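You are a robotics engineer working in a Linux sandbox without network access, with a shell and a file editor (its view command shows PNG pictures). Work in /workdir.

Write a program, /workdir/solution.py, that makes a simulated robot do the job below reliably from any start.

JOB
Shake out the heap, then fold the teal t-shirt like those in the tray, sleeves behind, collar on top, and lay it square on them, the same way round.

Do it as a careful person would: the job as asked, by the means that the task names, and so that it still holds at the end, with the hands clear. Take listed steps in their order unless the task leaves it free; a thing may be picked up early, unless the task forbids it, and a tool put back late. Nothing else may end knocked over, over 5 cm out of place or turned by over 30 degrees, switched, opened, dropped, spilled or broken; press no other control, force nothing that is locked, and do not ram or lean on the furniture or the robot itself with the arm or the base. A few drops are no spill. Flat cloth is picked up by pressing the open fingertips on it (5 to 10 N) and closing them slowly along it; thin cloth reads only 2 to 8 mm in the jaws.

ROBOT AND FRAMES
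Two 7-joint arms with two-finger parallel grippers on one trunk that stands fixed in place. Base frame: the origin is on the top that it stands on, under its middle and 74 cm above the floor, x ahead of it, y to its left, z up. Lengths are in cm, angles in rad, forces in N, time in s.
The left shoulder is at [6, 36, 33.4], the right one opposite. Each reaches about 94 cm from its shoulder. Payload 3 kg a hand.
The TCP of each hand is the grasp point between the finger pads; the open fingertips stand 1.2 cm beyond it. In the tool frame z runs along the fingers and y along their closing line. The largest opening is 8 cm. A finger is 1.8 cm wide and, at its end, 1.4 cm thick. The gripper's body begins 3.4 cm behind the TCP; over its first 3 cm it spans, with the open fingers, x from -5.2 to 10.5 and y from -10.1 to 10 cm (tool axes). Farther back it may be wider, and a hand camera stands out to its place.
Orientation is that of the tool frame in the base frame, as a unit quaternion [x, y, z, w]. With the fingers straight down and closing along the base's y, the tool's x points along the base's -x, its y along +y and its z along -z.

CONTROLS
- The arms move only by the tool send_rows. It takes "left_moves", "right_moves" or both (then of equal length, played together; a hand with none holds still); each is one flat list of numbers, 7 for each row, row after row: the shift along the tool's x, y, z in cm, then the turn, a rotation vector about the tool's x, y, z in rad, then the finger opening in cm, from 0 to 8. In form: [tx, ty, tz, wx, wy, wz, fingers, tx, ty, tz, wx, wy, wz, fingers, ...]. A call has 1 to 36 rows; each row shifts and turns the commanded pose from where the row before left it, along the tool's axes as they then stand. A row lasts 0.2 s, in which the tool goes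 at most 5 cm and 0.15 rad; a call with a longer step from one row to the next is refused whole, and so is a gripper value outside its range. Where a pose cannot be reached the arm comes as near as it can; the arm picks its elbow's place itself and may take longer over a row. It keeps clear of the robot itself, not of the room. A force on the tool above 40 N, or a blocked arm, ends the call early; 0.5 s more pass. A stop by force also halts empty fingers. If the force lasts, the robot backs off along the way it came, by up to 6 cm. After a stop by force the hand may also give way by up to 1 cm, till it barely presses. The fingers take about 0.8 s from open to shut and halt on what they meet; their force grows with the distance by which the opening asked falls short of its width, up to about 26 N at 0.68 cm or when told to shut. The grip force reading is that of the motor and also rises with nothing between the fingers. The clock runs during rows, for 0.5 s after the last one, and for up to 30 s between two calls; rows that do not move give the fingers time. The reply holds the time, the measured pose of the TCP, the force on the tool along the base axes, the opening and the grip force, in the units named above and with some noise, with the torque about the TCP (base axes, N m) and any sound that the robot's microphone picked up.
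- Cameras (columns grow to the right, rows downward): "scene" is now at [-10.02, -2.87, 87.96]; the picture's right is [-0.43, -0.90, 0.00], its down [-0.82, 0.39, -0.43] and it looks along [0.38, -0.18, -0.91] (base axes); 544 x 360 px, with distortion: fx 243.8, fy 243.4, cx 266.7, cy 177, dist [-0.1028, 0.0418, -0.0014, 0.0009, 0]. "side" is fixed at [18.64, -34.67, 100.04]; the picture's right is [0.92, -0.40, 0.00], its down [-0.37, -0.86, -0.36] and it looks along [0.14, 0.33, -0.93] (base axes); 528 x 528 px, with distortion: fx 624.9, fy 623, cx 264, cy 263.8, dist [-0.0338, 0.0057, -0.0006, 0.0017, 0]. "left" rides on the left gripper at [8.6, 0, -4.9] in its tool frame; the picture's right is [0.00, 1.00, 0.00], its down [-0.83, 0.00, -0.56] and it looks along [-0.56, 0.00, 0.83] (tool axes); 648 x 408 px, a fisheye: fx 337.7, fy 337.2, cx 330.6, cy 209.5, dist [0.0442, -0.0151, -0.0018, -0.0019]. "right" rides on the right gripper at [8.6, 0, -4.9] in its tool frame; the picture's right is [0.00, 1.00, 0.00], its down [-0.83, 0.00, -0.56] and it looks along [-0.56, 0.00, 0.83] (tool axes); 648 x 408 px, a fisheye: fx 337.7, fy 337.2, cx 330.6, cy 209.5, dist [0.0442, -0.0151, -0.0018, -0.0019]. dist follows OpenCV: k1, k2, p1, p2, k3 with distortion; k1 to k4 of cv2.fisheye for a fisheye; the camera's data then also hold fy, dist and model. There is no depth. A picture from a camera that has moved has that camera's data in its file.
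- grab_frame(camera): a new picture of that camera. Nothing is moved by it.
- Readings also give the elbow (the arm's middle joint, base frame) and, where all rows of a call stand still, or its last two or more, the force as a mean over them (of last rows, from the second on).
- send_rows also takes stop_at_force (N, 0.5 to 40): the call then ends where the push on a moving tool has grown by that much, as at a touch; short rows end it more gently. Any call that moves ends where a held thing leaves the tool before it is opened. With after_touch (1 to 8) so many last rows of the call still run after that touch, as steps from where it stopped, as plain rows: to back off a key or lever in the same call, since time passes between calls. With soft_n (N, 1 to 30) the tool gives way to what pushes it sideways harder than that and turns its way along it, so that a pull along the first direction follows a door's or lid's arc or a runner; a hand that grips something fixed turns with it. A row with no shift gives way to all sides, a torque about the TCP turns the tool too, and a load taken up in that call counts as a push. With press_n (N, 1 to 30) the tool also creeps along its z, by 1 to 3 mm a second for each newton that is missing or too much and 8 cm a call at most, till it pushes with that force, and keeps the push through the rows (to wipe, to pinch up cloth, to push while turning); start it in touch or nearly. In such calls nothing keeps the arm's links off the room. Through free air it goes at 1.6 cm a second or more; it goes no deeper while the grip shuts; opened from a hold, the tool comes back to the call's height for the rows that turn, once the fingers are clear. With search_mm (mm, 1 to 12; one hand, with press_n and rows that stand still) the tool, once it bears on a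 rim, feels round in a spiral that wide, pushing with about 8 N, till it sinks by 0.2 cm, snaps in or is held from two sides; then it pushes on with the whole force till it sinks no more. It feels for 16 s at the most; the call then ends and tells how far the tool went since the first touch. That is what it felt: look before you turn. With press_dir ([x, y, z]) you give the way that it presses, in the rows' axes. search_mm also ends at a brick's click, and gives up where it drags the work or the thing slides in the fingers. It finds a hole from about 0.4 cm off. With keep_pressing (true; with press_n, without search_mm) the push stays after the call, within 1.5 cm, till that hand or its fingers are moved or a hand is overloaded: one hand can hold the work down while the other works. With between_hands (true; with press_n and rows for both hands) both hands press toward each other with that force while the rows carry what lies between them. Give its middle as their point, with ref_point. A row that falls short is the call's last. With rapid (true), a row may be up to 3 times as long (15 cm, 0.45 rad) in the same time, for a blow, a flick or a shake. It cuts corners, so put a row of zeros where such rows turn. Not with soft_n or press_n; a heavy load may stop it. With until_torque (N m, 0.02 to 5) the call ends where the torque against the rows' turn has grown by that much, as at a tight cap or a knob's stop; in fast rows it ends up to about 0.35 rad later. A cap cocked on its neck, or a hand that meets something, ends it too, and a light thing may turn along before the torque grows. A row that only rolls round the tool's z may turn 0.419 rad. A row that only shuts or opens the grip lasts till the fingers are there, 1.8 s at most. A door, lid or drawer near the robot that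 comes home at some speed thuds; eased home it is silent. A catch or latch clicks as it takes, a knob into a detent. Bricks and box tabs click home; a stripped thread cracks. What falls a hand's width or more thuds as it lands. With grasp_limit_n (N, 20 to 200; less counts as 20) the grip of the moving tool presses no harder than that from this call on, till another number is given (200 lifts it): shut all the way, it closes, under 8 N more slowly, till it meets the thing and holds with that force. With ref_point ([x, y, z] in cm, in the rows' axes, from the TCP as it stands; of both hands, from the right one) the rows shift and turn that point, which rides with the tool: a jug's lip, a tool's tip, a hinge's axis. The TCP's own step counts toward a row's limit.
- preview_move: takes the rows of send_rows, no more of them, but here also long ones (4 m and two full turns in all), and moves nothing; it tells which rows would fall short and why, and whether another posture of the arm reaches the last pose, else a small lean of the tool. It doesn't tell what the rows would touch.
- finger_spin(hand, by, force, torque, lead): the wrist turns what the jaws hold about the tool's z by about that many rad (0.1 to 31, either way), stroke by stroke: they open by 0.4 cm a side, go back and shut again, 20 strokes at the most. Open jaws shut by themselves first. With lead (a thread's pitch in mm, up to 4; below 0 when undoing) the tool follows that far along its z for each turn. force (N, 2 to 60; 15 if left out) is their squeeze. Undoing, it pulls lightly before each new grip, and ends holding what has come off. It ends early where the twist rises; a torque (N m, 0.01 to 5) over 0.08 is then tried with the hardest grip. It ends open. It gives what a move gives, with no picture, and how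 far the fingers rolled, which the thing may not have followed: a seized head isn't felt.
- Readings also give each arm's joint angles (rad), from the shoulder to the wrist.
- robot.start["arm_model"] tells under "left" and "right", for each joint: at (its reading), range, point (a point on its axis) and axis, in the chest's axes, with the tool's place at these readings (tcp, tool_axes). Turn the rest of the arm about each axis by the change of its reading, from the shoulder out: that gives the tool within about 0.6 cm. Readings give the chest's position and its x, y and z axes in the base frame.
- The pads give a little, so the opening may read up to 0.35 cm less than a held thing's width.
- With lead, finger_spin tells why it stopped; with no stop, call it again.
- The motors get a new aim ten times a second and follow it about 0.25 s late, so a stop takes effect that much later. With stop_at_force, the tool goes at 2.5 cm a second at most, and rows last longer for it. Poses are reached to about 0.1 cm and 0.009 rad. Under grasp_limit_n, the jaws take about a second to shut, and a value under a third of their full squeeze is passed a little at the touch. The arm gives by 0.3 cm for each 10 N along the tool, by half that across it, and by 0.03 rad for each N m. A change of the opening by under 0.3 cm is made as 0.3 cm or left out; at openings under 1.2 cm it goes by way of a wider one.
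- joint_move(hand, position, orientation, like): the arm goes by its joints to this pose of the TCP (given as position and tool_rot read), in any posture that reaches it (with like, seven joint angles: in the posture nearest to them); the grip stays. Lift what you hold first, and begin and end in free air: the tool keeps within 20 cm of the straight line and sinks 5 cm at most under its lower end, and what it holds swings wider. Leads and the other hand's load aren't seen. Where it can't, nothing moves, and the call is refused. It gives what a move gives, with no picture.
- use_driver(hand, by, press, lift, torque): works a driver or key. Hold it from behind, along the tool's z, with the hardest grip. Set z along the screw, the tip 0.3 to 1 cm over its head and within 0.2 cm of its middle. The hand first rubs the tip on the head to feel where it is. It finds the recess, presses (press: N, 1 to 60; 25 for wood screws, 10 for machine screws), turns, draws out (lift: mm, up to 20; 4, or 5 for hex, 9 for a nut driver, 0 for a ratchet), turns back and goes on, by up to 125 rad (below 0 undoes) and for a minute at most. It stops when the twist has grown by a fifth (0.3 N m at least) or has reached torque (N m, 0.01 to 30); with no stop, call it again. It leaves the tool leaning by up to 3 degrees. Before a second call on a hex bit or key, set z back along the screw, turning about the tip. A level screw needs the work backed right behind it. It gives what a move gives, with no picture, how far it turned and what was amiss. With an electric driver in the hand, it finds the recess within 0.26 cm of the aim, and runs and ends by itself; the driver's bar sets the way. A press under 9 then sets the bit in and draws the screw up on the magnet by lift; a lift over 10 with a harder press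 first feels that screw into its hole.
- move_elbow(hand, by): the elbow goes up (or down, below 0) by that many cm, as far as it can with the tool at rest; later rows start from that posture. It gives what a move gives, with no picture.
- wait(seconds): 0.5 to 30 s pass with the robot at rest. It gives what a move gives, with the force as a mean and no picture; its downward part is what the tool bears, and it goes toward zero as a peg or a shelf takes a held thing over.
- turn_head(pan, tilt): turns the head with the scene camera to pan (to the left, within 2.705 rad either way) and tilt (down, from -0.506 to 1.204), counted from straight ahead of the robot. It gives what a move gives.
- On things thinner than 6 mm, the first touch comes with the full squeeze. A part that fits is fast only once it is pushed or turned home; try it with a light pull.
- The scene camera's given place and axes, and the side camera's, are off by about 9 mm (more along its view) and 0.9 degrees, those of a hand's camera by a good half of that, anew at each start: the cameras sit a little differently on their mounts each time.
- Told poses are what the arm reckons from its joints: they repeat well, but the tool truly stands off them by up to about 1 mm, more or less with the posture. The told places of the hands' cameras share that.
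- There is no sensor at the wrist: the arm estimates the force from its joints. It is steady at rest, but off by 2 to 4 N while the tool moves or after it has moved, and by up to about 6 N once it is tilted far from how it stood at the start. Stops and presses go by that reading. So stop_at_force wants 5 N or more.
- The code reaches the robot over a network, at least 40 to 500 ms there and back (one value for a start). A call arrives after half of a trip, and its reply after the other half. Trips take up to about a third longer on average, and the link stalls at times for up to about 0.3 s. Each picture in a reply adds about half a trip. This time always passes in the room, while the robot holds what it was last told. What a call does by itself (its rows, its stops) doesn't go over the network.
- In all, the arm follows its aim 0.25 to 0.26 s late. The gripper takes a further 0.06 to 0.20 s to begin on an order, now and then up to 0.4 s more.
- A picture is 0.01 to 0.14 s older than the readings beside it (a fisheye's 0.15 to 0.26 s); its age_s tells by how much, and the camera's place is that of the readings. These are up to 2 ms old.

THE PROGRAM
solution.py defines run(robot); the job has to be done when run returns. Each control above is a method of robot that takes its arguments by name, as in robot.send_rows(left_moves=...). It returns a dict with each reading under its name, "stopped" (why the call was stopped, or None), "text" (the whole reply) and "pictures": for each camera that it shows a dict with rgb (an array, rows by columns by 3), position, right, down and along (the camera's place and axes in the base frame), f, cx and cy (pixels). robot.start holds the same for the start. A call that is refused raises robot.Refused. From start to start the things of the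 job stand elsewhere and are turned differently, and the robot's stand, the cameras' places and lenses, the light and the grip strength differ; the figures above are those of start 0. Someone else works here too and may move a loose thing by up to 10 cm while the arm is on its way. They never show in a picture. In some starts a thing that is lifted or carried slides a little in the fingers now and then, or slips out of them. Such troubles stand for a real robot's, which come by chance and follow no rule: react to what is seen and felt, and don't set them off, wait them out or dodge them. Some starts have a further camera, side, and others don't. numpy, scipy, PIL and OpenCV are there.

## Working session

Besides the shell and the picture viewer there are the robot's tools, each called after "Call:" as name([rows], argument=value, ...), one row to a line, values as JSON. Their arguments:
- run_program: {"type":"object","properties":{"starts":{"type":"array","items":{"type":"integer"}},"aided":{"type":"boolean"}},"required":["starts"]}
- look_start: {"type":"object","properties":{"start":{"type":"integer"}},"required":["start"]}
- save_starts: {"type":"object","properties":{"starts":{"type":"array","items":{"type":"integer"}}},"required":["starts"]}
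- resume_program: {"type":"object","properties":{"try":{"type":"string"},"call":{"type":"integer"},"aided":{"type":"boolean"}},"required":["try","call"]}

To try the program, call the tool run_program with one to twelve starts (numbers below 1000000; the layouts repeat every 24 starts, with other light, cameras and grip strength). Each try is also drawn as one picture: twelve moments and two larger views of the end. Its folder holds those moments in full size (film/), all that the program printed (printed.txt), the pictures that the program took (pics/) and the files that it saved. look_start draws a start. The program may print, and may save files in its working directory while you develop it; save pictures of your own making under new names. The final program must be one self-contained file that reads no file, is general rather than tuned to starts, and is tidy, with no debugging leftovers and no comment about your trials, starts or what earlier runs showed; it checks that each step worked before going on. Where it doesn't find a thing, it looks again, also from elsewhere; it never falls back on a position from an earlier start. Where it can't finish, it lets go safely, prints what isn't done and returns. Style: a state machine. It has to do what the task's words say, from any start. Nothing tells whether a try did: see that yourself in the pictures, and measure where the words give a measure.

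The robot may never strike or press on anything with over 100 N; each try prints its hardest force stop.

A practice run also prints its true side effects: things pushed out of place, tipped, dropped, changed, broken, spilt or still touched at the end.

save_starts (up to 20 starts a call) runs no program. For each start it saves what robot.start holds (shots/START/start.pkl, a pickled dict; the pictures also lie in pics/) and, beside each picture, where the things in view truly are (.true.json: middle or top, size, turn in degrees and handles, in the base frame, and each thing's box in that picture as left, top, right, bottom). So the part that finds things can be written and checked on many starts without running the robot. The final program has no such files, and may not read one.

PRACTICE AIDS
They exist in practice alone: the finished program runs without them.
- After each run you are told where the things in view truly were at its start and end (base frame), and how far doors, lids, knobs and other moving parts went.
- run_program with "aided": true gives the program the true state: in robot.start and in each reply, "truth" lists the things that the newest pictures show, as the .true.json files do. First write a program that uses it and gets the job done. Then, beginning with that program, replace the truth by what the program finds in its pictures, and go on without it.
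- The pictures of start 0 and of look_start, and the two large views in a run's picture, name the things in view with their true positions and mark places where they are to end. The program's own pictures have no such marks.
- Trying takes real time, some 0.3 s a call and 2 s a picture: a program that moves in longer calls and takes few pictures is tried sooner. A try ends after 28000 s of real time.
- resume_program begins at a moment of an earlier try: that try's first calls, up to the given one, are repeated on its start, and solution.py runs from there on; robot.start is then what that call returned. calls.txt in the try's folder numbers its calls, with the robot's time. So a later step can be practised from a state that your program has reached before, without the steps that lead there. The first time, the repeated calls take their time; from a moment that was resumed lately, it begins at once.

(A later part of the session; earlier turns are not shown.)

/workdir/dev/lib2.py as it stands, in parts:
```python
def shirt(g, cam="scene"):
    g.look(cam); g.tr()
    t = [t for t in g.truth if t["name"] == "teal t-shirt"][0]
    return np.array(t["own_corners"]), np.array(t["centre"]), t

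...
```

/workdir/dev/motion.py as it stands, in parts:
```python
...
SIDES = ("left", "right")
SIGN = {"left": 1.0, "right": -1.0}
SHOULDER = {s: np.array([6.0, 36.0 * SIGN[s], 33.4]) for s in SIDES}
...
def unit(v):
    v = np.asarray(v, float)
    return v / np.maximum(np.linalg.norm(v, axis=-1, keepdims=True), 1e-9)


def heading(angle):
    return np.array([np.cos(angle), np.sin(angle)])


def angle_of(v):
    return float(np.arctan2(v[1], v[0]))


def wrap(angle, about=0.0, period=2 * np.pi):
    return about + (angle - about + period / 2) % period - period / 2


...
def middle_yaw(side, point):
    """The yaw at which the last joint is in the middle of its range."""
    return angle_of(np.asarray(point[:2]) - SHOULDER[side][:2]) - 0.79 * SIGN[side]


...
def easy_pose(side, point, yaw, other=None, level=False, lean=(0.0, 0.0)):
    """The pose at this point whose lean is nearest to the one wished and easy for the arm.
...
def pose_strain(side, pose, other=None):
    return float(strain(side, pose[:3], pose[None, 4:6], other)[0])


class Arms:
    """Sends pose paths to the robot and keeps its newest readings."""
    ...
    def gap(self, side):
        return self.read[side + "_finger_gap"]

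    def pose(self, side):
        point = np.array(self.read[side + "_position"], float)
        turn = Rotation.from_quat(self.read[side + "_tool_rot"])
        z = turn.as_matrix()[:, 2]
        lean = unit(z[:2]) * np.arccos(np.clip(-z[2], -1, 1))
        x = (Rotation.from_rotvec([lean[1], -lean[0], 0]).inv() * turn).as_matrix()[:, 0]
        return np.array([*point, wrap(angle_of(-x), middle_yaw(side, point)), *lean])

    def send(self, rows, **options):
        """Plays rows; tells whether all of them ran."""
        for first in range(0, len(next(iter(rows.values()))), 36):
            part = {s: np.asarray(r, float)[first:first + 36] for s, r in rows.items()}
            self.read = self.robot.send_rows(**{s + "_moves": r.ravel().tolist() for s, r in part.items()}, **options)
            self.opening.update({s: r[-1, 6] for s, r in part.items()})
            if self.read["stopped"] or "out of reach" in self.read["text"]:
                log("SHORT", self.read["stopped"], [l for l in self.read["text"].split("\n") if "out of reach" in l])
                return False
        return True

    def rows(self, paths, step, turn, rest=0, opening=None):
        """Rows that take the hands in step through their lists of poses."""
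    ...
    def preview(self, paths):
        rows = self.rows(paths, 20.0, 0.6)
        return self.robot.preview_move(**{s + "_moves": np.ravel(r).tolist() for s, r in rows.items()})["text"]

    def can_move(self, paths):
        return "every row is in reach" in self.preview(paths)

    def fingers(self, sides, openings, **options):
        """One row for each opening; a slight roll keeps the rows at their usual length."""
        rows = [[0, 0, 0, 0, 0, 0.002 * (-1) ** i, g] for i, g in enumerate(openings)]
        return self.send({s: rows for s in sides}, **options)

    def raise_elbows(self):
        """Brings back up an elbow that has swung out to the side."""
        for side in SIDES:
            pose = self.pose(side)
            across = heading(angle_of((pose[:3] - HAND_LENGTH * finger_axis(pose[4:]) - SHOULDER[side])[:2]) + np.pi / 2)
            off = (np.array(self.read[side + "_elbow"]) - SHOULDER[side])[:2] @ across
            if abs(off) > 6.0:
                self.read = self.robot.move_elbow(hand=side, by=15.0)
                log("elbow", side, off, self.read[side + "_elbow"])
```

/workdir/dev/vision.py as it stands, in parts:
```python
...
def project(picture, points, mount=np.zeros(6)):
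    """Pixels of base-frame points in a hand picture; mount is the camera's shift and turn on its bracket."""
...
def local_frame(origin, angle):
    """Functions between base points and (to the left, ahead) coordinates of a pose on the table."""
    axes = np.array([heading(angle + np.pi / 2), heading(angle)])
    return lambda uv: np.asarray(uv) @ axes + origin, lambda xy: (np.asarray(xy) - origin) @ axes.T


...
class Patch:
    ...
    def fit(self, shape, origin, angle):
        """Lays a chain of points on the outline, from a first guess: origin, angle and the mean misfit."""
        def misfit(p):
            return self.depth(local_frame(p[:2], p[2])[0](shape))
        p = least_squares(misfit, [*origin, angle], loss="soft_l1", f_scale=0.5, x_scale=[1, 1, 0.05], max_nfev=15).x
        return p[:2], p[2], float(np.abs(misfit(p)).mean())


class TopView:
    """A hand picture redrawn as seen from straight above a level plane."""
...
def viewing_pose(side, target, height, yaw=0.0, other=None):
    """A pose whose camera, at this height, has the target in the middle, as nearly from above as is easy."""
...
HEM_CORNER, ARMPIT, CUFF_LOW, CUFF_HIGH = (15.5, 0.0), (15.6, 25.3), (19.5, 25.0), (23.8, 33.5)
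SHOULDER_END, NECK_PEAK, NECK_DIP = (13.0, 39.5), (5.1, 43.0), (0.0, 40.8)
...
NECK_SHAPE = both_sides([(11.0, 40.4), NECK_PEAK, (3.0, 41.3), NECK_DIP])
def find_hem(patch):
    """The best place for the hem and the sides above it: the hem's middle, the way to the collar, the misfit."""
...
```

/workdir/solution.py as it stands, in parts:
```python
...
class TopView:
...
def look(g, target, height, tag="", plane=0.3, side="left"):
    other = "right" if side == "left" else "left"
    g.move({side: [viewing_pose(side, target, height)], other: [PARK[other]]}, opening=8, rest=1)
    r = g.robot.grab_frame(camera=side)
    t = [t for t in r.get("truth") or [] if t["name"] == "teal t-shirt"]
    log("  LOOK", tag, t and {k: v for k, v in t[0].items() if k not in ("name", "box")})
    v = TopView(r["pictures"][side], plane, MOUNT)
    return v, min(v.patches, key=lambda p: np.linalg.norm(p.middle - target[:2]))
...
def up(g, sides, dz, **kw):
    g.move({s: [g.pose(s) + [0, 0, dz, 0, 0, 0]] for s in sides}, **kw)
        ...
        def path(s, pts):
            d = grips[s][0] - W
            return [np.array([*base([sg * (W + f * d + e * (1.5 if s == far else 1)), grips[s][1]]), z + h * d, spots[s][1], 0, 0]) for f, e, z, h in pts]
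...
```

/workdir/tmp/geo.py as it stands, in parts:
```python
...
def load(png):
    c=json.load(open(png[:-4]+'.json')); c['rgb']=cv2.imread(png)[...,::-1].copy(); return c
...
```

View /workdir/tmp/o.png

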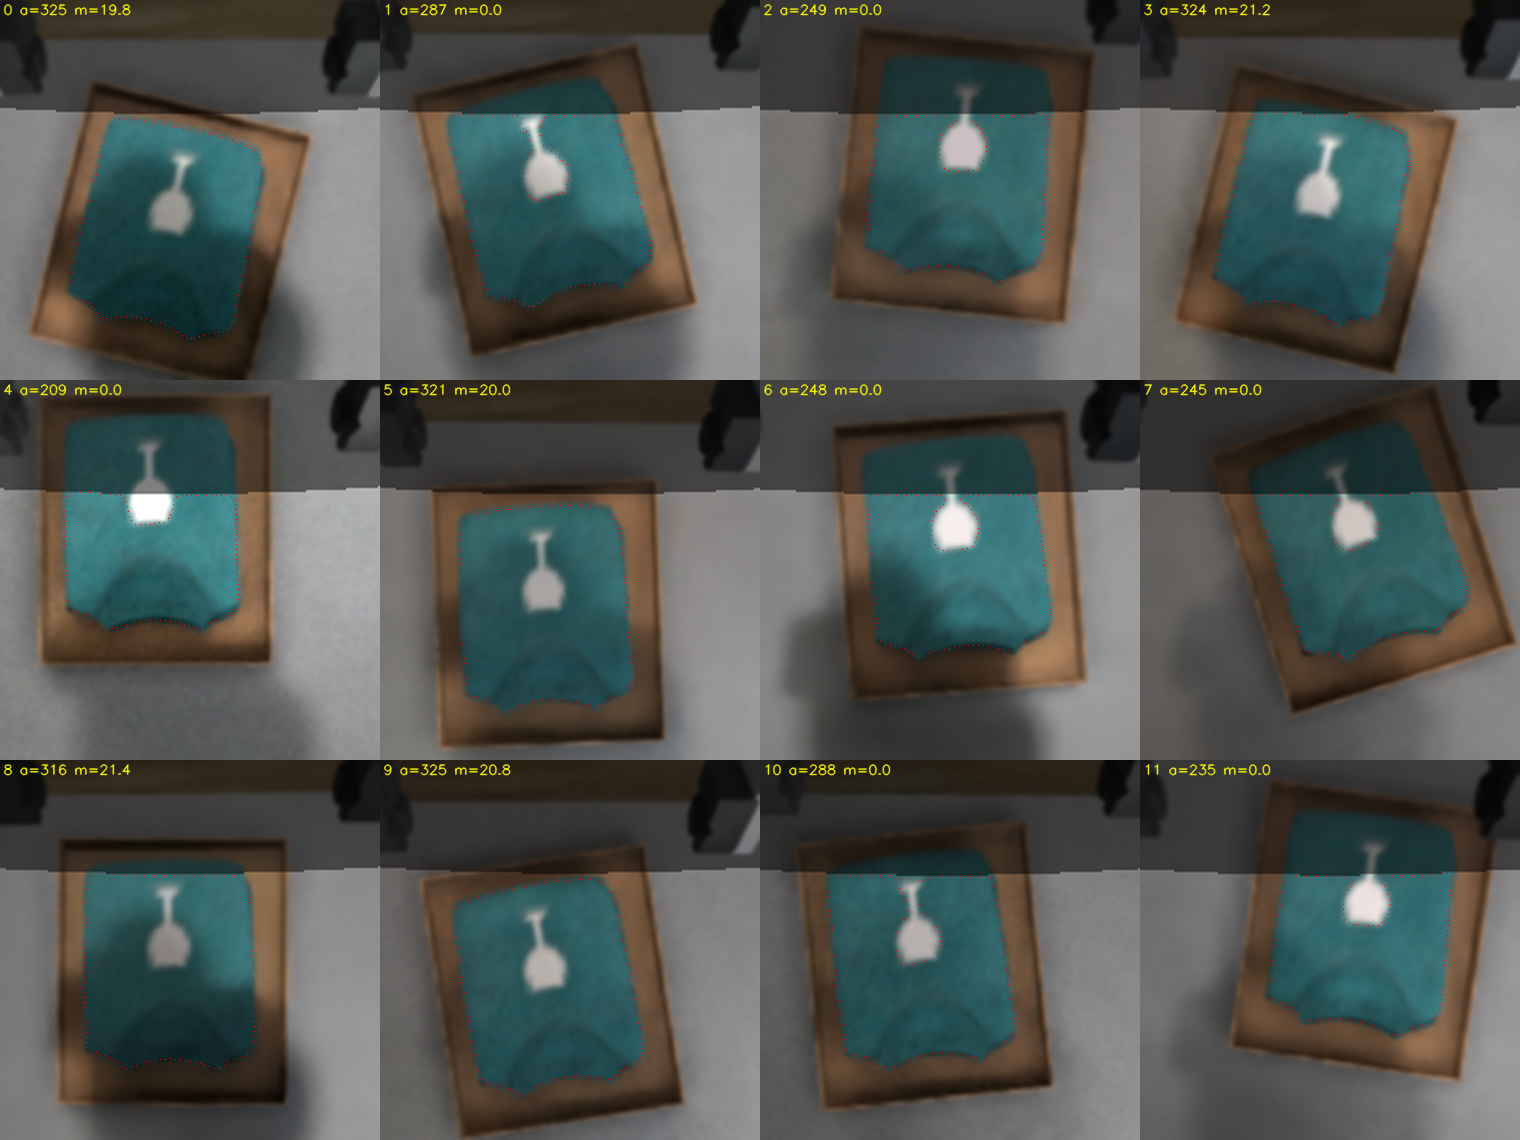

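```bash
cd /workdir && mkdir -p old && cp dev/*.py old/ && python3 - <<'E'
import re
m=open('dev/motion.py').read()
m=m.replace('''                log("SHORT", self.read["stopped"], [l for l in self.read["text"].split("\\n") if "out of reach" in l])
                return False
        return True
''','''                log("SHORT", self.read["stopped"], [l for l in self.read["text"].split("\\n") if "out of reach" in l])  #D
                return False
        return True
''')
m=m.replace('''                log("elbow", side, off, self.read[side + "_elbow"])''','''                log("elbow", side, off, self.read[side + "_elbow"])  #D''')
open('dev/motion.py','w').write(m)
E
cat > dev/job.py <<'E'


def find_neck(patch, origin, angle):
    """Refines where the neckline of a shirt with this hem lies: its dip and the misfit."""
    origin, angle, misfit = patch.fit(NECK_SHAPE, origin, angle)
    return local_frame(origin, angle)[0](NECK_DIP), misfit


def box_of(patch, angle):
    """The rectangle round a folded shirt that points about this way: middle, angle, width and length."""
    to_local = local_frame(patch.middle, angle)[1]
    uv = to_local(patch.outline)
    low, high = uv[:, 1].min(), uv[:, 1].max()
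    flanks = uv[(uv[:, 1] > low + 4) & (uv[:, 1] < high - 4)]
    lines = [np.polyfit(*flanks[flanks[:, 0] * s > 0].T[::-1], 1) for s in (1, -1)]
    slope, offset = np.mean(lines, 0)
    origin = local_frame(patch.middle, angle)[0]([offset, 0])
    to_base, to_local = local_frame(origin, angle + np.arctan(slope))
    low, high = np.quantile(to_local(patch.outline)[:, 1], [0.02, 0.98])
    return to_base([0, (low + high) / 2]), wrap(angle + np.arctan(slope)), lines[0][1] - lines[1][1], high - low


def calibrate(sightings, guess):
    """The camera's shift and turn on its bracket, and the place of a mark, from its pixels in several pictures."""
    def misfit(p):
        errors = [project(picture, p[6:], p[:6]) - pixel for picture, pixel in sightings]
        return np.concatenate([np.ravel(errors) / 0.6, p[:3] / 0.3, p[3:6] / 0.006, (p[6:] - guess) / 2.0])
    p = least_squares(misfit, [0, 0, 0, 0, 0, 0, *guess], x_scale=[1, 1, 1, 0.02, 0.02, 0.02, 1, 1, 1]).x
    log("calibrate", p[:3], p[3:6] * 57.3, p[6:], misfit(p)[:2 * len(sightings)] * 0.6)  #D
    return p[:6], p[6:]


# ---------------------------------------------------------------- the job

PARKED = np.array([44.0, -48.0, 28.0, 0.6, 0.0, 0.0])
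APART = {"left": np.array([46.0, 24.0, 26.0, -0.8, 0.0, 0.0]), "right": np.array([46.0, -34.0, 26.0, 0.8, 0.0, 0.0])}
NEAREST = 21.0               # both hands can work side by side from this far ahead
HELD_GAP = 0.1
MOST_SPREADS = 5


class Setback(Exception):
    """A step did not work out."""


def approach(side, pose, rise):
    """A pose this much higher, moved away from the shoulder as far as the arm needs."""
    outward = unit(pose[:2] - SHOULDER[side][:2])
    options = [pose + [*(shift * outward), rise, 0, 0, 0] for shift in range(20)]
    return min(options, key=lambda p: round(max(pose_strain(side, p) - pose_strain(side, pose), 0), 1))


def bar_poses(x, y, z, angle, half, lean=0.0):
    """Both hands facing each other across the point x, y, z, the line between them square to angle."""
    across = heading(angle + np.pi / 2)
    splay = np.clip((11.5 - half) / 20, 0, 0.3)
    poses = {}
    for side in SIDES:
        out = SIGN[side] * across
        poses[side] = easy_pose(side, [*([x, y] + half * out), z], angle - SIGN[side] * np.pi / 2,
                                [x, y] - half * out, lean=lean * heading(angle) - splay * out)
    return poses


def facing(left, right):
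    """Pinch spots for two hands that face each other and close across the line between them."""
    angle = angle_of(left - right) - np.pi / 2
    return {"left": (left, wrap(angle) - np.pi / 2), "right": (right, wrap(angle) + np.pi / 2)}


def closing_along(side, point, direction, yaw):
    """A pinch spot whose fingers close along this direction, at the yaw nearest to the one given."""
    return point, wrap(angle_of(direction) + np.pi / 2, yaw, np.pi)


class Job:
    """Each state does one step, checks it and returns the next state."""

    def __init__(self, robot):
        self.robot = robot
        self.arms = Arms(robot)
        self.mount = np.zeros(6)
        self.pile_middle = self.pile_angle = self.pile_size = None
        self.pile_top = 4.5
        self.lane = 0.0          # y of the line along which the shirt is laid out
        self.shirt = None        # the newest sight of the shirt
        self.axis = None         # its hem's middle and the way to its collar, once it lies flat
        self.grips = None        # where the hands let go of it last, the older hold first
        self.hanging = 0.0       # how far it hangs down from two hands
        self.spreads = self.hem_holds = self.misses = 0

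    # ------------------------------------------------------------ moving

    def move(self, paths, **options):
        if not self.arms.move(paths, **options):
            raise Setback(self.arms.read["stopped"] or "a pose was out of reach")

    def route(self, paths):
        """A way through free air into these paths: together, one hand first or by parting. None if there is none."""
        now = {s: self.arms.pose(s) for s in SIDES}
        goal = {s: paths[s][0] if s in paths else now[s] for s in SIDES}
        leads = [[], [{**now, "right": goal["right"]}], [{**now, "left": goal["left"]}]]
        if len(paths) == 2:
            leads += [[APART], [{**now, "right": APART["right"]}, APART, {**APART, "left": goal["left"]}]]
        for lead in leads if len(paths) == 2 else leads[:1]:
            way = {s: [stop[s] for stop in lead] + list(paths[s]) for s in paths}
            if self.arms.can_move(way):
                return way
        log("no route", {s: np.round(p[-1], 2).tolist() for s, p in paths.items()}, self.arms.preview(paths)[:400])  #D
        return None

    def travel(self, paths, **options):
        way = self.route(paths)
        if way is None:
            raise Setback("no way for the arms")
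        self.move(way, **options)

    def pinch_paths(self, spots, height):
        paths = {}
        for side, (point, yaw) in spots.items():
            other = next((p for s, (p, _) in spots.items() if s != side), None)
            low = easy_pose(side, [*point, height], yaw, other, level=True)
            high = approach(side, low, 12.0)
            paths[side] = [easy_pose(side, high[:3], yaw, other, lean=low[4:]), approach(side, low, 3.0), low]
        return paths

    def pinch(self, choices, opening, height=2.2):
        """Pinches the cloth at the first set of spots within reach and returns that set's number."""
        for number, spots in enumerate(choices):
            way = self.route(self.pinch_paths(spots, height))
            if way is not None:
                break
        else:
            raise Setback("no place to pinch is within reach")
        self.move(way, opening=opening)
        settle = [opening] * (3 + int((height - 2.2) * 3))
        if not self.arms.fingers(spots, settle + list(np.linspace(opening, 0, 7)[1:]) + [0, 0], press_n=7):
            raise Setback("the pinch was stopped")
        say(self.arms, "pinched")  #D
        self.check_hold(spots)
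        return number

    def check_hold(self, sides):
        if min(self.arms.gap(s) for s in sides) < HELD_GAP:
            raise Setback("the cloth is not in the fingers")

    def lift(self, sides, rise):
        self.move({s: [approach(s, self.arms.pose(s), rise)] for s in sides})

    def release(self, sides, opening=3.5):
        self.arms.fingers(sides, [opening] * 4)
        self.lift(sides, 10.0)

    def shake(self, sides):
        self.move({s: [self.arms.pose(s) - [0, 0, d, 0, 0, 0] for d in (9, 9, 0, 0)] * 2 for s in sides},
                  step=14.0, rapid=True, rest=1)
        self.check_hold(sides)

    def bar(self):
        """The station of the two hands: x, y, z, angle, half their span and lean."""
        left, right = (self.arms.pose(s) for s in SIDES)
        across = left[:2] - right[:2]
        angle = wrap(angle_of(across) - np.pi / 2)
        return np.array([*(left + right)[:3] / 2, angle, np.linalg.norm(across) / 2, (left + right)[4:] @ heading(angle) / 2])

    def bar_paths(self, stations, step):
        chain, samples = np.vstack([self.bar(), stations]), []
        for a, b in zip(chain, chain[1:]):
            length = np.linalg.norm(b[:3] - a[:3]) + abs(b[3] - a[3]) * b[4] + abs(b[4] - a[4])
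            samples += list(np.linspace(a, b, int(max(length / step, abs(b[3] - a[3]) / 0.12)) + 2)[1:])
        poses = [bar_poses(*station) for station in samples]
        return {s: [p[s] for p in poses] for s in SIDES}

    def carry(self, stations, step=4.6, **options):
        """Takes both hands through these stations as if they held a bar."""
        self.move(self.bar_paths(stations, step), **options)

    def let_go(self):
        """Sets down whatever the hands still hold, in the middle of the table, and lifts them clear."""
        arms = self.arms
        for side in SIDES:
            if arms.opening[side] < 1 and (arms.gap(side) < HELD_GAP or arms.pose(side)[2] < 6):
                arms.fingers([side], [4.0] * 4)
        holding = [s for s in SIDES if arms.opening[s] < 1]
        for side in SIDES:
            if side not in holding and arms.pose(side)[2] < 12:
                arms.move({side: [approach(side, arms.pose(side), 10.0)]})
        if len(holding) == 2:
            half = self.bar()[4]
            arms.move(self.bar_paths([(50, self.lane, 40, 0, half, 0), (30, self.lane, 5, 0, half, 0)], 4.6))
        elif holding:
            side, free = holding[0], SIDES[1 - SIDES.index(holding[0])]
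            arms.move({free: [APART[free] + [0, 14 * SIGN[free], 0, 0, 0, 0]]})
            arms.move({side: [easy_pose(side, [44, self.lane + SIGN[side] * y, z], -SIGN[side] * np.pi / 2)
                              for y, z in ((-10, 44), (12, 6))]})
        if holding:
            arms.fingers(holding, [4.0] * 4)
            arms.move({s: [approach(s, arms.pose(s), 10.0)] for s in holding})

    # ------------------------------------------------------------ looking

    def view(self, side, plane):
        reply = self.robot.grab_frame(camera=side)
        truth(reply)  #D
        return TopView(reply["pictures"][side], plane, self.mount)

    def look(self, target, height, plane=0.4, yaw=0.0):
        self.travel({"left": [viewing_pose("left", target, height, yaw)], "right": [PARKED]}, opening=8.0, rest=1)
        self.arms.raise_elbows()
        return self.view("left", plane)

    def loose_patch(self, view):
        """The largest teal patch that is not the pile."""
        for patch in view.patches:
            if patch.area > 150 and (np.linalg.norm(patch.middle - self.pile_middle) > 14 or patch.area > 600):
                return patch
        return None

    def find_shirt(self, near, height=60.0):
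        """Looks at the shirt from above; where it is missed or cut off, looks again from elsewhere."""
        places, patch = [(30.0, -22.0), (55.0, -22.0), (30.0, 12.0), (55.0, 12.0)], None
        for _ in range(6):
            patch = self.loose_patch(self.look(near, height))
            if patch is not None:
                middle = (patch.points.min(0) + patch.points.max(0)) / 2
                if not patch.cut or np.linalg.norm(middle - near) < 1.5:
                    break
                near, height = middle, 62.0
            elif places:
                near = np.array(places.pop(0))
        if patch is None:
            raise Setback("the shirt is not to be seen")
        self.shirt = patch
        return patch

    def pile_patch(self, view):
        """The patch that looks like a folded shirt with its print on top."""
        piles = [p for p in view.patches if 250 < p.area < 520 and p.motif_area > 8 and not p.cut
                 and p.area > 0.9 * cv2.contourArea(cv2.convexHull(p.outline.astype(np.float32)))]
        return max(piles, key=lambda p: p.middle[1], default=None)

    def find_pile(self, near):
        """Looks at the pile from straight above, searching for it first if need be."""
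        tries = [(near, 38.0), (near, 58.0), ((52.0, 30.0), 58.0), ((34.0, 30.0), 58.0), ((44.0, 0.0), 58.0)]
        while tries:
            target, height = tries.pop(0)
            view = self.look(target, height, self.pile_top - 1.0)
            patch = self.pile_patch(view)
            if patch is not None and height < 40:
                break
            if patch is not None:
                tries.insert(0, (patch.middle, 38.0))
        else:
            raise Setback("the pile is not to be seen")
        angle = angle_of(patch.motif.mean(0) - patch.middle)
        for _ in range(3):
            self.pile_middle, angle, *self.pile_size = box_of(patch, angle)
        self.pile_angle = angle
        log("pile", self.pile_middle, np.degrees(angle), np.array(self.pile_size), patch.area, patch.motif.mean(0) - self.pile_middle)  #D
        return patch

    # ------------------------------------------------------------ states

    def survey(self):
        """Finds the pile, and learns from its print how the hand camera sits."""
        mark = self.find_pile(np.array([45.0, 36.0])).motif.mean(0)
        sightings = []
        for shift, height, yaw in ((0, 38, 0.0), (0, 36, -2.4), (-20, 38, 0.0), (-8, 58, 0.0)):
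            view = self.look(self.pile_middle + [0, shift], height, self.pile_top, yaw)
            patch = self.pile_patch(view)
            if patch is not None and np.linalg.norm(patch.motif.mean(0) - mark) < 3.5:
                sightings.append((view.picture, project(view.picture, np.array([*patch.motif.mean(0), view.height]), self.mount)))
        if len(sightings) < 3:
            raise Setback("the pile did not stay in view")
        self.mount, mark = calibrate(sightings, np.array([*mark, self.pile_top]))
        self.pile_top = mark[2]
        corners = local_frame(self.pile_middle, self.pile_angle)[0]([(-13, -15), (-13, 15)])
        self.lane = min(corners[:, 1].min() - 26.0, -4.0)
        log("lane", self.lane)  #D
        self.find_shirt(np.array([34.0, self.lane - 10]), 55.0)
        return self.shake_out

    def inspect(self):
        """Looks at how the shirt lies and chooses what to do with it."""
        patch = self.find_shirt(np.array([NEAREST + 22, self.lane]))
        origin, angle, misfit = find_hem(patch)
        neck, neck_misfit = find_neck(patch, origin, angle)
        to_base, to_local = local_frame(origin, angle)
        skew, length = to_local(neck)
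        front_up = patch.motif_area > 4
        log("inspect area", patch.area, "cut", patch.cut, "hem", origin, np.degrees(wrap(angle)), misfit, "neck", skew, length, neck_misfit, "motif", patch.motif_area)  #D
        flat = misfit < 0.6 and neck_misfit < 0.5 and abs(skew) < 3 and abs(length - NECK_DIP[1]) < 2.5 and patch.area > 1150
        if flat and not front_up and abs(wrap(angle)) < 0.25 and abs(origin[0] - NEAREST) < 5:
            self.axis = origin, angle_of(neck - origin)
            return self.fold_sides
        if self.spreads >= MOST_SPREADS:
            return None
        if misfit < 0.8 and self.hem_holds < 3:
            self.axis = origin, angle
            turn = wrap(angle + np.pi * front_up)
            return self.take_hem if abs(turn) < 1.9 else self.take_side
        self.hem_holds = 0
        return self.take_corners if self.grips is not None else self.shake_out

    def shake_out(self):
        """Shakes the shirt by one corner, draws it out over the table and takes its far end with the other hand."""
        self.grips = None
        corners = self.shirt.corners()[:5]
        corners = corners[self.misses % len(corners):] + corners
        self.pinch([{"left": closing_along("left", p + 2.0 * d, d[::-1] * [1, -1], middle_yaw("left", p))}
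                    for p, d, _ in corners], 4.5)
        self.lift(["left"], 10.0)
        self.move({"left": [easy_pose("left", [44, self.lane - 14, 56], -np.pi / 2)]})
        self.shake(["left"])
        self.move({"left": [easy_pose("left", [44, self.lane + y, z], -np.pi / 2)
                            for y, z in ((-27, 50), (-12, 39), (5, 25), (19, 9))]})
        self.check_hold(["left"])
        hand = self.arms.pose("left")[:2]
        for attempt in range(3):
            self.travel({"right": [viewing_pose("right", hand - [0, 36], 34.0, 1.2, hand)]}, opening=8.0, rest=1)
            patch = self.loose_patch(self.view("right", 0.8))
            if patch is None:
                raise Setback("the shirt's end is not to be seen")
            end = patch.outline[np.argmax(np.linalg.norm(patch.outline - hand, axis=1))]
            inward = unit(patch.points[np.linalg.norm(patch.points - end, axis=1) < 4].mean(0) - end)
            point = end + (1.8 + 0.7 * attempt) * inward
            log("tail", end, inward)  #D
            try:
                self.pinch([{"right": (point, wrap(angle_of(hand - point), np.pi / 2))}], 4.5)
                break
            except Setback:
                self.release(["right"])
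        self.check_hold(SIDES)
        self.older, self.hanging = "left", 35.0
        return self.spread

    def take_corners(self):
        """Takes the corner that was held longest and the one that hung lowest."""
        anchor, other = self.grips
        self.grips = None
        across = heading(angle_of(anchor - other) + np.pi / 2)
        corners = [(p + 1.7 * d, sharp) for p, d, sharp in self.shirt.corners()]
        first = min(corners, key=lambda c: np.linalg.norm(c[0] - anchor) - 3 * c[1])[0]
        corners.sort(key=lambda c: -abs((c[0] - anchor) @ across) - 4 * c[1])
        pairs = [sorted((first, p), key=lambda q: -q[1]) for p, _ in corners if np.linalg.norm(p - first) > 20][:3]
        log("corners", np.array(pairs))  #D
        pair = pairs[self.pinch([facing(*pair) for pair in pairs], 4.5)]
        self.older, self.hanging = "right" if pair[0] is first else "left", 40.0
        return self.spread

    def take_side(self):
        """Takes one side of a shirt that lies the wrong way round, to turn it by a quarter."""
        to_base, to_local = local_frame(*self.axis)
        pairs = []
        for side in (1, -1):
            uv = to_local(self.shirt.outline) * [side, 1]
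            top = uv[np.argmax(uv[:, 0] + 0.45 * uv[:, 1])] - [1.5, 1.0]
            pairs.append(sorted(to_base(np.array([top, (14.3, 1.5)]) * [side, 1]), key=lambda q: -q[1]))
        self.pinch([facing(*pair) for pair in sorted(pairs, key=lambda p: p[1][1] - p[0][1])], 4.5)
        self.older, self.hanging = "left", 40.0
        return self.spread

    def take_hem(self):
        """Takes the two corners of the hem, so that laying out leaves the shirt's back up."""
        to_base = local_frame(*self.axis)[0]
        front_up = self.shirt.motif_area > 4
        spots = []
        for side in (-1, 1) if front_up else (1, -1):
            inward = unit(to_base([-side, 1]) - to_base([0, 0]))
            corner = to_base([side * HEM_CORNER[0], 0])
            nearest = self.shirt.outline[np.argmin(np.linalg.norm(self.shirt.outline - (corner - 2 * inward), axis=1))]
            spots.append(nearest + (1.3 + 0.5 * self.misses) * inward)
        self.hem_holds += 1
        self.pinch([facing(*spots)], 4.0)
        self.older, self.hanging = "left", 44.0
        return self.spread

    def spread(self):
        """Lifts the shirt by two corners, draws it taut, shakes it and lays it out toward the robot."""
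        self.spreads += 1
        x, y, z, angle, half, _ = self.bar()
        reach, lane = self.hanging, self.lane
        self.carry([(max(x, 27), y, z + 8, angle, half - 0.5, 0), (50, lane, reach + 9, 0, half - 0.5, 0)], rest=2)
        say(self.arms, "up")  #D
        self.arms.move(self.bar_paths([(50, lane, reach + 9, 0, min(half + 7, 27), 0)], 0.4), stop_at_force=5)
        say(self.arms, "taut")  #D
        self.check_hold(SIDES)
        half = self.bar()[4] - 1.0
        self.carry([(50, lane, reach + 9, 0, half, 0)])
        self.shake(SIDES)
        snap(self.arms, "scene", "hang")  #D
        near = NEAREST + 0.7 * (44 - reach)
        arc = [(1.0, 1.08), (0.84, 0.95), (0.6, 0.81), (0.38, 0.62), (0.22, 0.45), (0.08, 0.24)]
        self.carry([(near + a * reach, lane, b * reach, 0, half, 0) for a, b in arc] + [(near, lane, 3.0, 0, half, 0)], rest=1)
        say(self.arms, "laid")  #D
        self.grips = [self.arms.pose(s)[:2] for s in sorted(SIDES, key=lambda s: s != self.older)]
        self.release(SIDES)
        self.misses = 0
        return self.inspect

    def fold_sides(self):
        """Folds each side with its sleeve onto the back."""
        origin, angle = self.axis
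        to_base, to_local = local_frame(origin, angle)
        crease = self.pile_size[0] / 2 + 0.3
        for side in (1, -1):
            uv = to_local(self.shirt.outline) * [side, 1]
            far, near = SIDES[::side]
            grips = {far: uv[np.argmax(uv[:, 0] + 0.45 * uv[:, 1])] - [1.5, 1.0], near: np.array([14.4, 1.6])}
            log("side", side, grips[far])  #D
            self.pinch([{s: (to_base(grips[s] * [side, 1]), angle) for s in SIDES}], 3.5)
            paths = {}
            for hand in SIDES:
                (u, v), short = grips[hand], 1.7 if hand == far else 1.2
                flap = u - crease
                paths[hand] = [np.array([*to_base([side * (crease + a * flap + b * short), v]), z + c * flap, angle, 0, 0])
                               for a, b, z, c in ((0.6, 0, 1.5, 0.6), (-0.1, 0.2, 1.5, 0.75), (-0.7, 0.7, 2, 0.4), (-1, 1, 2.8, 0))]
            self.move(paths, step=2.5, rest=1)
            self.check_hold(SIDES)
            self.release(SIDES, 3.0)
        return self.fold_hem

    def measure(self, height):
        """Looks at the partly folded shirt: the middle of its near end, its angle, width and length."""
        origin, angle = self.axis
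        patch = self.find_shirt(self.shirt.middle if height < 50 else origin + 22 * heading(angle), height)
        middle, angle, width, length = box_of(patch, angle)
        to_base, to_local = local_frame(middle, angle)
        u, v = to_local(patch.outline).T
        start = np.median(v[(np.abs(u) < 7.5) & (v < 0)])
        self.axis = to_base([0, start]), angle
        log("measure", *self.axis, "width", width, "length", v.max() - start, "out", np.abs(u).max() - width / 2)  #D
        return width, v.max() - start, np.abs(u).max() - width / 2

    def fold_hem(self):
        """Folds the hem up to the shoulders."""
        width, length, _ = self.measure(56.0)
        origin, angle = self.axis
        to_base = local_frame(origin, angle)[0]
        half = width / 2 - 2.0
        self.pinch([facing(to_base([half, 1.5]), to_base([-half, 1.5]))], 4.5, 2.6)
        end = 2 * (length - self.pile_size[1]) - 2.0
        arc = [(0.15, 8, 0), (0.35, 13, 0), (0.57, 13.5, -0.1), (0.8, 9, -0.25), (1.0, 4.2, -0.3)]
        self.carry([(*to_base([0, a * end]), z, angle, half, lean) for a, z, lean in arc], 3.0, rest=1)
        say(self.arms, "landed")  #D
        self.check_hold(SIDES)
        self.release(SIDES, 3.5)
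        self.axis = to_base([0, length / 2]), angle
        self.shirt.middle = to_base([0, 0.75 * length])
        return self.stack

    def stack(self):
        """Lifts the packet by its fold and lays it on the pile, turned over so that the collar is on top."""
        self.find_pile(self.pile_middle)
        width, length, _ = self.measure(38.0)
        origin, angle = self.axis
        to_base = local_frame(origin, angle)[0]
        half = width / 2 - 2.0
        self.pinch([facing(to_base([half, 2.0]), to_base([-half, 2.0]))], 5.0, 3.0)
        self.carry([(*to_base([0, v]), z, angle, half, 0) for v, z in ((3, 8), (9, 18), (14, 25), (14, 31))], 3.5)
        self.check_hold(SIDES)
        to_base = local_frame(self.pile_middle, self.pile_angle)[0]
        def over_pile(v, z, lean):
            return (*to_base([0, v]), self.pile_top + z, self.pile_angle, half, lean)
        self.carry([over_pile(-12.5, 25.5, -0.3)], 3.5, rest=2)
        self.check_hold(SIDES)
        self.carry([over_pile(*p) for p in ((-12.5, 20.4, -0.3), (-7, 19, -0.3), (-1, 14.4, -0.2), (4, 8.4, -0.1), (8.2, 3.2, 0))], 2.5, rest=1)
        say(self.arms, "stacked")  #D
        self.arms.fingers(SIDES, [3.5] * 3)
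        self.carry([over_pile(9.7, 4.4, 0), over_pile(9.7, 10, 0)], 2.0)
        return self.check

    def check(self):
        self.look(self.pile_middle, 38.0, self.pile_top + 1.0)
        pb = local_frame(self.pile_middle, self.pile_angle)[0]  #D
        self.move({"left": [np.array([*pb([-18, 0]), 16, self.pile_angle + 0.9, *(heading(self.pile_angle + 1.57) * 0.3)])]}, rest=1); self.robot.grab_frame(camera="left")  #D
        self.travel({"left": [APART["left"] + [0, -20, 5, 0, 0, 0]]})
        return None


def run(robot):
    job = Job(robot)
    state, setbacks = job.survey, 0
    while state is not None:
        say(job.arms, "STATE " + state.__name__)  #D
        try:
            state = state()
        except (Setback, robot.Refused) as trouble:
            log("SETBACK", trouble)  #D
            setbacks += 1
            job.misses += 1
            job.let_go()
            state = None if setbacks > 3 else job.survey if job.shirt is None else job.inspect
E
cat > dev/dbg.py <<'E'

_T0 = time.time()
def log(*a):
    with open("log.txt", "a") as f:
        print(*[np.round(x, 2).tolist() if isinstance(x, np.ndarray) else (round(float(x), 2) if isinstance(x, (float, np.floating)) else x) for x in a], file=f)
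def say(g, tag):
    r = g.read
    log(f"[{tag}] t={r['clock']} real={time.time()-_T0:.0f}", *[f"{s[0].upper()} {np.round(g.pose(s),2).tolist()} gap={r[s+'_finger_gap']} F={r[s+'_contact_force']}" for s in SIDES])
def truth(r, tag=""):
    for t in r.get("truth") or []:
        if t["name"] == "teal t-shirt":
            log("  TRUTH", tag, {k: t[k] for k in ("centre", "top_z", "own_corners", "neck", "lies_open") if k in t})
def snap(g, cam, tag=""):
    truth(g.robot.grab_frame(camera=cam), tag)
E
cat > build.sh <<'E'
#!/bin/bash
cd /workdir
if [ "$1" = final ]; then cat dev/motion.py dev/vision.py dev/job.py | grep -v '#D$' > solution.py
else cat dev/motion.py dev/vision.py dev/job.py dev/dbg.py > solution.py; fi
python3 -m py_compile solution.py && wc -l solution.py
E
chmod +x build.sh; ./build.sh; python3 -m pyflakes solution.py 2>/dev/null
```

```text
808 solution.py
```

```bash
cd /workdir && ls runs/009_start3/pics runs/011_start3/pics runs/014_start3/pics runs/020_start3/pics | grep png | tr '\n' ' '; cat runs/011_start3/log.txt | cut -c1-200 | grep -n -i "look\|hem\|extent"; cat runs/014_start3/log.txt | cut -c1-200 | grep -n -i "look\|hem\|extent"; cat runs/009_start3/calls.txt | head -50 | cut -c1-150
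```

```text
000_left.png 000_right.png 000_scene.png 000_side.png 003_left.png 006_scene.png 007_left.png 015_scene.png 019_right.png 020_scene.png 028_scene.png 035_scene.png 036_left.png 044_scene.png 051_scene.png 052_left.png 060_scene.png 067_scene.png 068_left.png 054_left.png 056_left.png 078_left.png 085_side.png 090_left.png 091_side.png 095_side.png 098_right.png 099_scene.png 100_side.png 102_scene.png 080_left.png 083_left.png 095_left.png 096_side.png 104_side.png 106_scene.png 107_side.png 108_left.png 110_scene.png 111_side.png 113_scene.png 114_side.png 116_scene.png 117_side.png 123_left.png 124_side.png 126_left.png 098_side.png 099_left.png 108_left.png 109_right.png 110_scene.png 112_left.png 114_left.png 116_left.png 119_left.png 121_left.png 123_left.png 131_left.png 132_left.png 135_left.png 1:  LOOK flat {'centre': [44.5, -5.9, 0.4], 'corners': [[57.6, -24.2, 0.4], [56.2, 17.7, 0.8], [22.5, 9.5, 1.2], [22.0, -20.9, 1.1]], 'top_z': 2.7, 'own_corners': [[22.0, -20.9, 1.1], [22.5, 9.5, 1.2], 
2:hem [22.23, -5.47] 6.26 0.16 1388.6 False
5:  LOOK strip {'centre': [44.1, -6.6, 0.7], 'corners': [[62.8, -15.3, 0.7], [62.4, 2.9, 1.3], [21.3, 2.8, 0.5], [20.7, -15.2, 1.4]], 'top_z': 3.9, 'own_corners': [[21.4, -11.4, 1.7], [22.6, -2.0, 2.0],
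6:extent: width [19.97, 19.23] length 43.42
10:  LOOK packet {'centre': [44.1, -6.6, 0.7], 'corners': [[62.8, -15.3, 0.7], [62.4, 2.9, 1.3], [21.3, 2.8, 0.5], [20.7, -15.2, 1.4]], 'top_z': 3.9, 'own_corners': [[21.4, -11.4, 1.7], [22.6, -2.0, 2.0]
11:extent: width [19.96, 18.7] length 28.54
2:  LOOK strip {'centre': [44.1, -6.6, 0.7], 'corners': [[62.8, -15.3, 0.7], [62.4, 2.9, 1.3], [21.3, 2.8, 0.5], [20.7, -15.2, 1.4]], 'top_z': 3.9, 'own_corners': [[21.4, -11.4, 1.7], [22.6, -2.0, 2.0],
3:extent: width [19.97, 19.21] length 43.46
6:  LOOK packet {'centre': [48.0, -6.9, 1.3], 'corners': [[57.8, -16.2, 0.6], [57.2, 3.6, 2.2], [38.3, 3.0, 1.3], [39.2, -16.6, 1.8]], 'top_z': 3.9, 'own_corners': [[59.0, -11.4, 0.6], [57.9, -1.8, 0.9]
7:extent: width [20.27, 19.16] length 22.14
16:  LOOK done {'centre': [48.0, 39.7, 5.5], 'corners': [[59.7, 44.3, 2.0], [36.5, 50.3, 5.0], [32.0, 30.9, 4.8], [60.4, 30.3, 2.5]], 'top_z': 9.5, 'own_corners': [[33.3, 35.1, 6.4], [36.3, 45.0, 5.7], [
1 1.5 s turn_head
2 4.3 s send_rows
3 4.6 s grab_frame
4 7.5 s send_rows
5 7.8 s grab_frame
6 8.3 s grab_frame
7 12.1 s send_rows
8 15.1 s send_rows
9 16.7 s send_rows
10 19.7 s send_rows
11 22.7 s send_rows
12 23.0 s grab_frame
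13 27.6 s send_rows
14 30.4 s send_rows
15 30.7 s grab_frame
16 31.2 s grab_frame
17 33.8 s send_rows
18 36.9 s send_rows
19 38.6 s send_rows
20 41.0 s send_rows
21 43.7 s send_rows
22 44.0 s grab_frame
23 48.5 s send_rows
24 50.2 s send_rows
25 51.4 s send_rows
26 55.5 s send_rows
27 55.8 s grab_frame
28 56.2 s grab_frame
29 60.9 s send_rows
30 63.9 s send_rows
31 65.2 s send_rows
32 68.4 s send_rows
33 71.0 s send_rows
34 71.3 s grab_frame
35 76.9 s send_rows
36 78.5 s send_rows
37 79.9 s send_rows
38 84.0 s send_rows
39 84.3 s grab_frame
40 84.8 s grab_frame
41 89.4 s send_rows
42 92.4 s send_rows
43 93.8 s send_rows
44 96.6 s send_rows
45 99.3 s send_rows
46 99.6 s grab_frame
47 105.2 s send_rows
48 107.6 s send_rows
49 108.9 s send_rows
50 112.9 s send_rows
```

```bash
cd /workdir && ls runs/009_start3/pics runs/020_start3/pics| grep -c png; ls runs/020_start3/pics | grep png | tr '\n' ' '; ls runs/014_start3/pics | grep png | tr '\n' ' '; cat > tmp/mock.py <<'E'
import sys,os,inspect,pickle,time
sys.path.insert(0,'/workdir/tmp')
from stage import *
from scipy.spatial.transform import Rotation as R
os.chdir('/tmp'); 
if os.path.exists('log.txt'): os.remove('log.txt')
G={}; exec(open('/workdir/solution.py').read(),G)
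def P(run,n): return load(glob.glob(f'/workdir/runs/{run:03d}_start3/pics/{n:03d}_*.png')[0])
class Robot:
    class Refused(Exception): pass
    def __init__(s):
        s.start=pickle.load(open('/workdir/shots/3/start.pkl','rb')); s.r=dict(s.start); s.r['stopped']=None; s.r['text']=''; s.n=0
    def send_rows(s,**k):
        for side in ('left','right'):
            if side+'_moves' in k:
                rows=np.reshape(k[side+'_moves'],(-1,7)); assert len(rows)<=36
                p=np.array(s.r[side+'_position']); q=R.from_quat(s.r[side+'_tool_rot']); f=3 if k.get('rapid') else 1
                if k.get('stop_at_force'): rows=rows[:5]
                for r in rows:
                    assert np.linalg.norm(r[:3])<=5*f and np.linalg.norm(r[3:6])<=.15*f and 0<=r[6]<=8,r
                    p=p+q.apply(r[:3]); q=q*R.from_rotvec(r[3:6])
                s.r[side+'_position']=p.tolist(); s.r[side+'_tool_rot']=q.as_quat().tolist(); s.r[side+'_finger_gap']=max(r[6],.4); n=len(rows)
        s.r['clock']=round(s.r['clock']+.2*n+.7,1)
        return dict(s.r)
    def preview_move(s,**k):
        assert all(len(v)<=36*7 for v in k.values())
        return {'text':'every row is in reach'}
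    def move_elbow(s,**k): return dict(s.r)
    def wait(s,**k): return dict(s.r)
    def grab_frame(s,camera):
        st=[f.function for f in inspect.stack()]
        if 'find_pile' in st or 'check' in st or ('survey' in st and 'find_shirt' not in st): c=P(9,3)
        elif 'survey' in st: c=P(9,7)
        elif 'shake_out' in st: c=P(9,19)
        elif 'inspect' in st: s.n+=1; c=P(9,36) if s.n==1 else P(9,52)
        elif 'fold_hem' in st: c=P(14,80)
        elif 'stack' in st: c=P(14,95)
        else: c=P(9,52)
        return {**s.r,'pictures':{camera:c}}
t=time.time()
try: G['run'](Robot())
finally: print(open('log.txt').read()); print(time.time()-t)
E
python3 tmp/mock.py | cut -c1-220
```

```text
33
098_side.png 099_left.png 108_left.png 109_right.png 110_scene.png 112_left.png 114_left.png 116_left.png 119_left.png 121_left.png 123_left.png 131_left.png 132_left.png 135_left.png 080_left.png 083_left.png 095_left.png 096_side.png 104_side.png 106_scene.png 107_side.png 108_left.png 110_scene.png 111_side.png 113_scene.png 114_side.png 116_scene.png 117_side.png 123_left.png 124_side.png 126_left.png [STATE survey] t=0.0 real=0 L [53.95, -3.55, 26.84, -0.0, 0.0, 0.0] gap=8.01 F=[0.0, 0.0, 0.0] R [41.12, -47.72, 35.71, 0.0, 0.0, 0.0] gap=8.01 F=[0.0, 0.0, 0.0]
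elbow left -10.19 [19.23, 25.81, 61.51]
elbow left -10.19 [19.23, 25.81, 61.51]
elbow left -8.83 [19.23, 25.81, 61.51]
elbow left -8.24 [19.23, 25.81, 61.51]
SETBACK the pile is not to be seen
[STATE survey] t=9.9 real=0 L [49.73, -0.0, 49.93, 0.0, -0.43, 0.0] gap=8.0 F=[0.0, 0.0, 0.0] R [44.0, -48.0, 28.0, 0.6, 0.0, 0.0] gap=8.0 F=[0.0, 0.0, 0.0]
elbow left -10.19 [19.23, 25.81, 61.51]
elbow left -10.19 [19.23, 25.81, 61.51]
elbow left -8.83 [19.23, 25.81, 61.51]
elbow left -8.24 [19.23, 25.81, 61.51]
SETBACK the pile is not to be seen
[STATE survey] t=19.8 real=1 L [49.73, -0.0, 49.93, 0.0, -0.43, -0.0] gap=8.0 F=[0.0, 0.0, 0.0] R [44.0, -48.0, 28.0, 0.6, 0.0, 0.0] gap=8.0 F=[0.0, 0.0, 0.0]
elbow left -10.19 [19.23, 25.81, 61.51]
elbow left -10.19 [19.23, 25.81, 61.51]
elbow left -8.83 [19.23, 25.81, 61.51]
elbow left -8.24 [19.23, 25.81, 61.51]
SETBACK the pile is not to be seen
[STATE survey] t=29.7 real=1 L [49.73, -0.0, 49.93, 0.0, -0.44, -0.0] gap=8.0 F=[0.0, 0.0, 0.0] R [44.0, -48.0, 28.0, 0.6, 0.0, 0.0] gap=8.0 F=[0.0, 0.0, 0.0]
elbow left -10.19 [19.23, 25.81, 61.51]
elbow left -10.19 [19.23, 25.81, 61.51]
elbow left -8.83 [19.23, 25.81, 61.51]
elbow left -8.24 [19.23, 25.81, 61.51]
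SETBACK the pile is not to be seen

1.556624412536621
```

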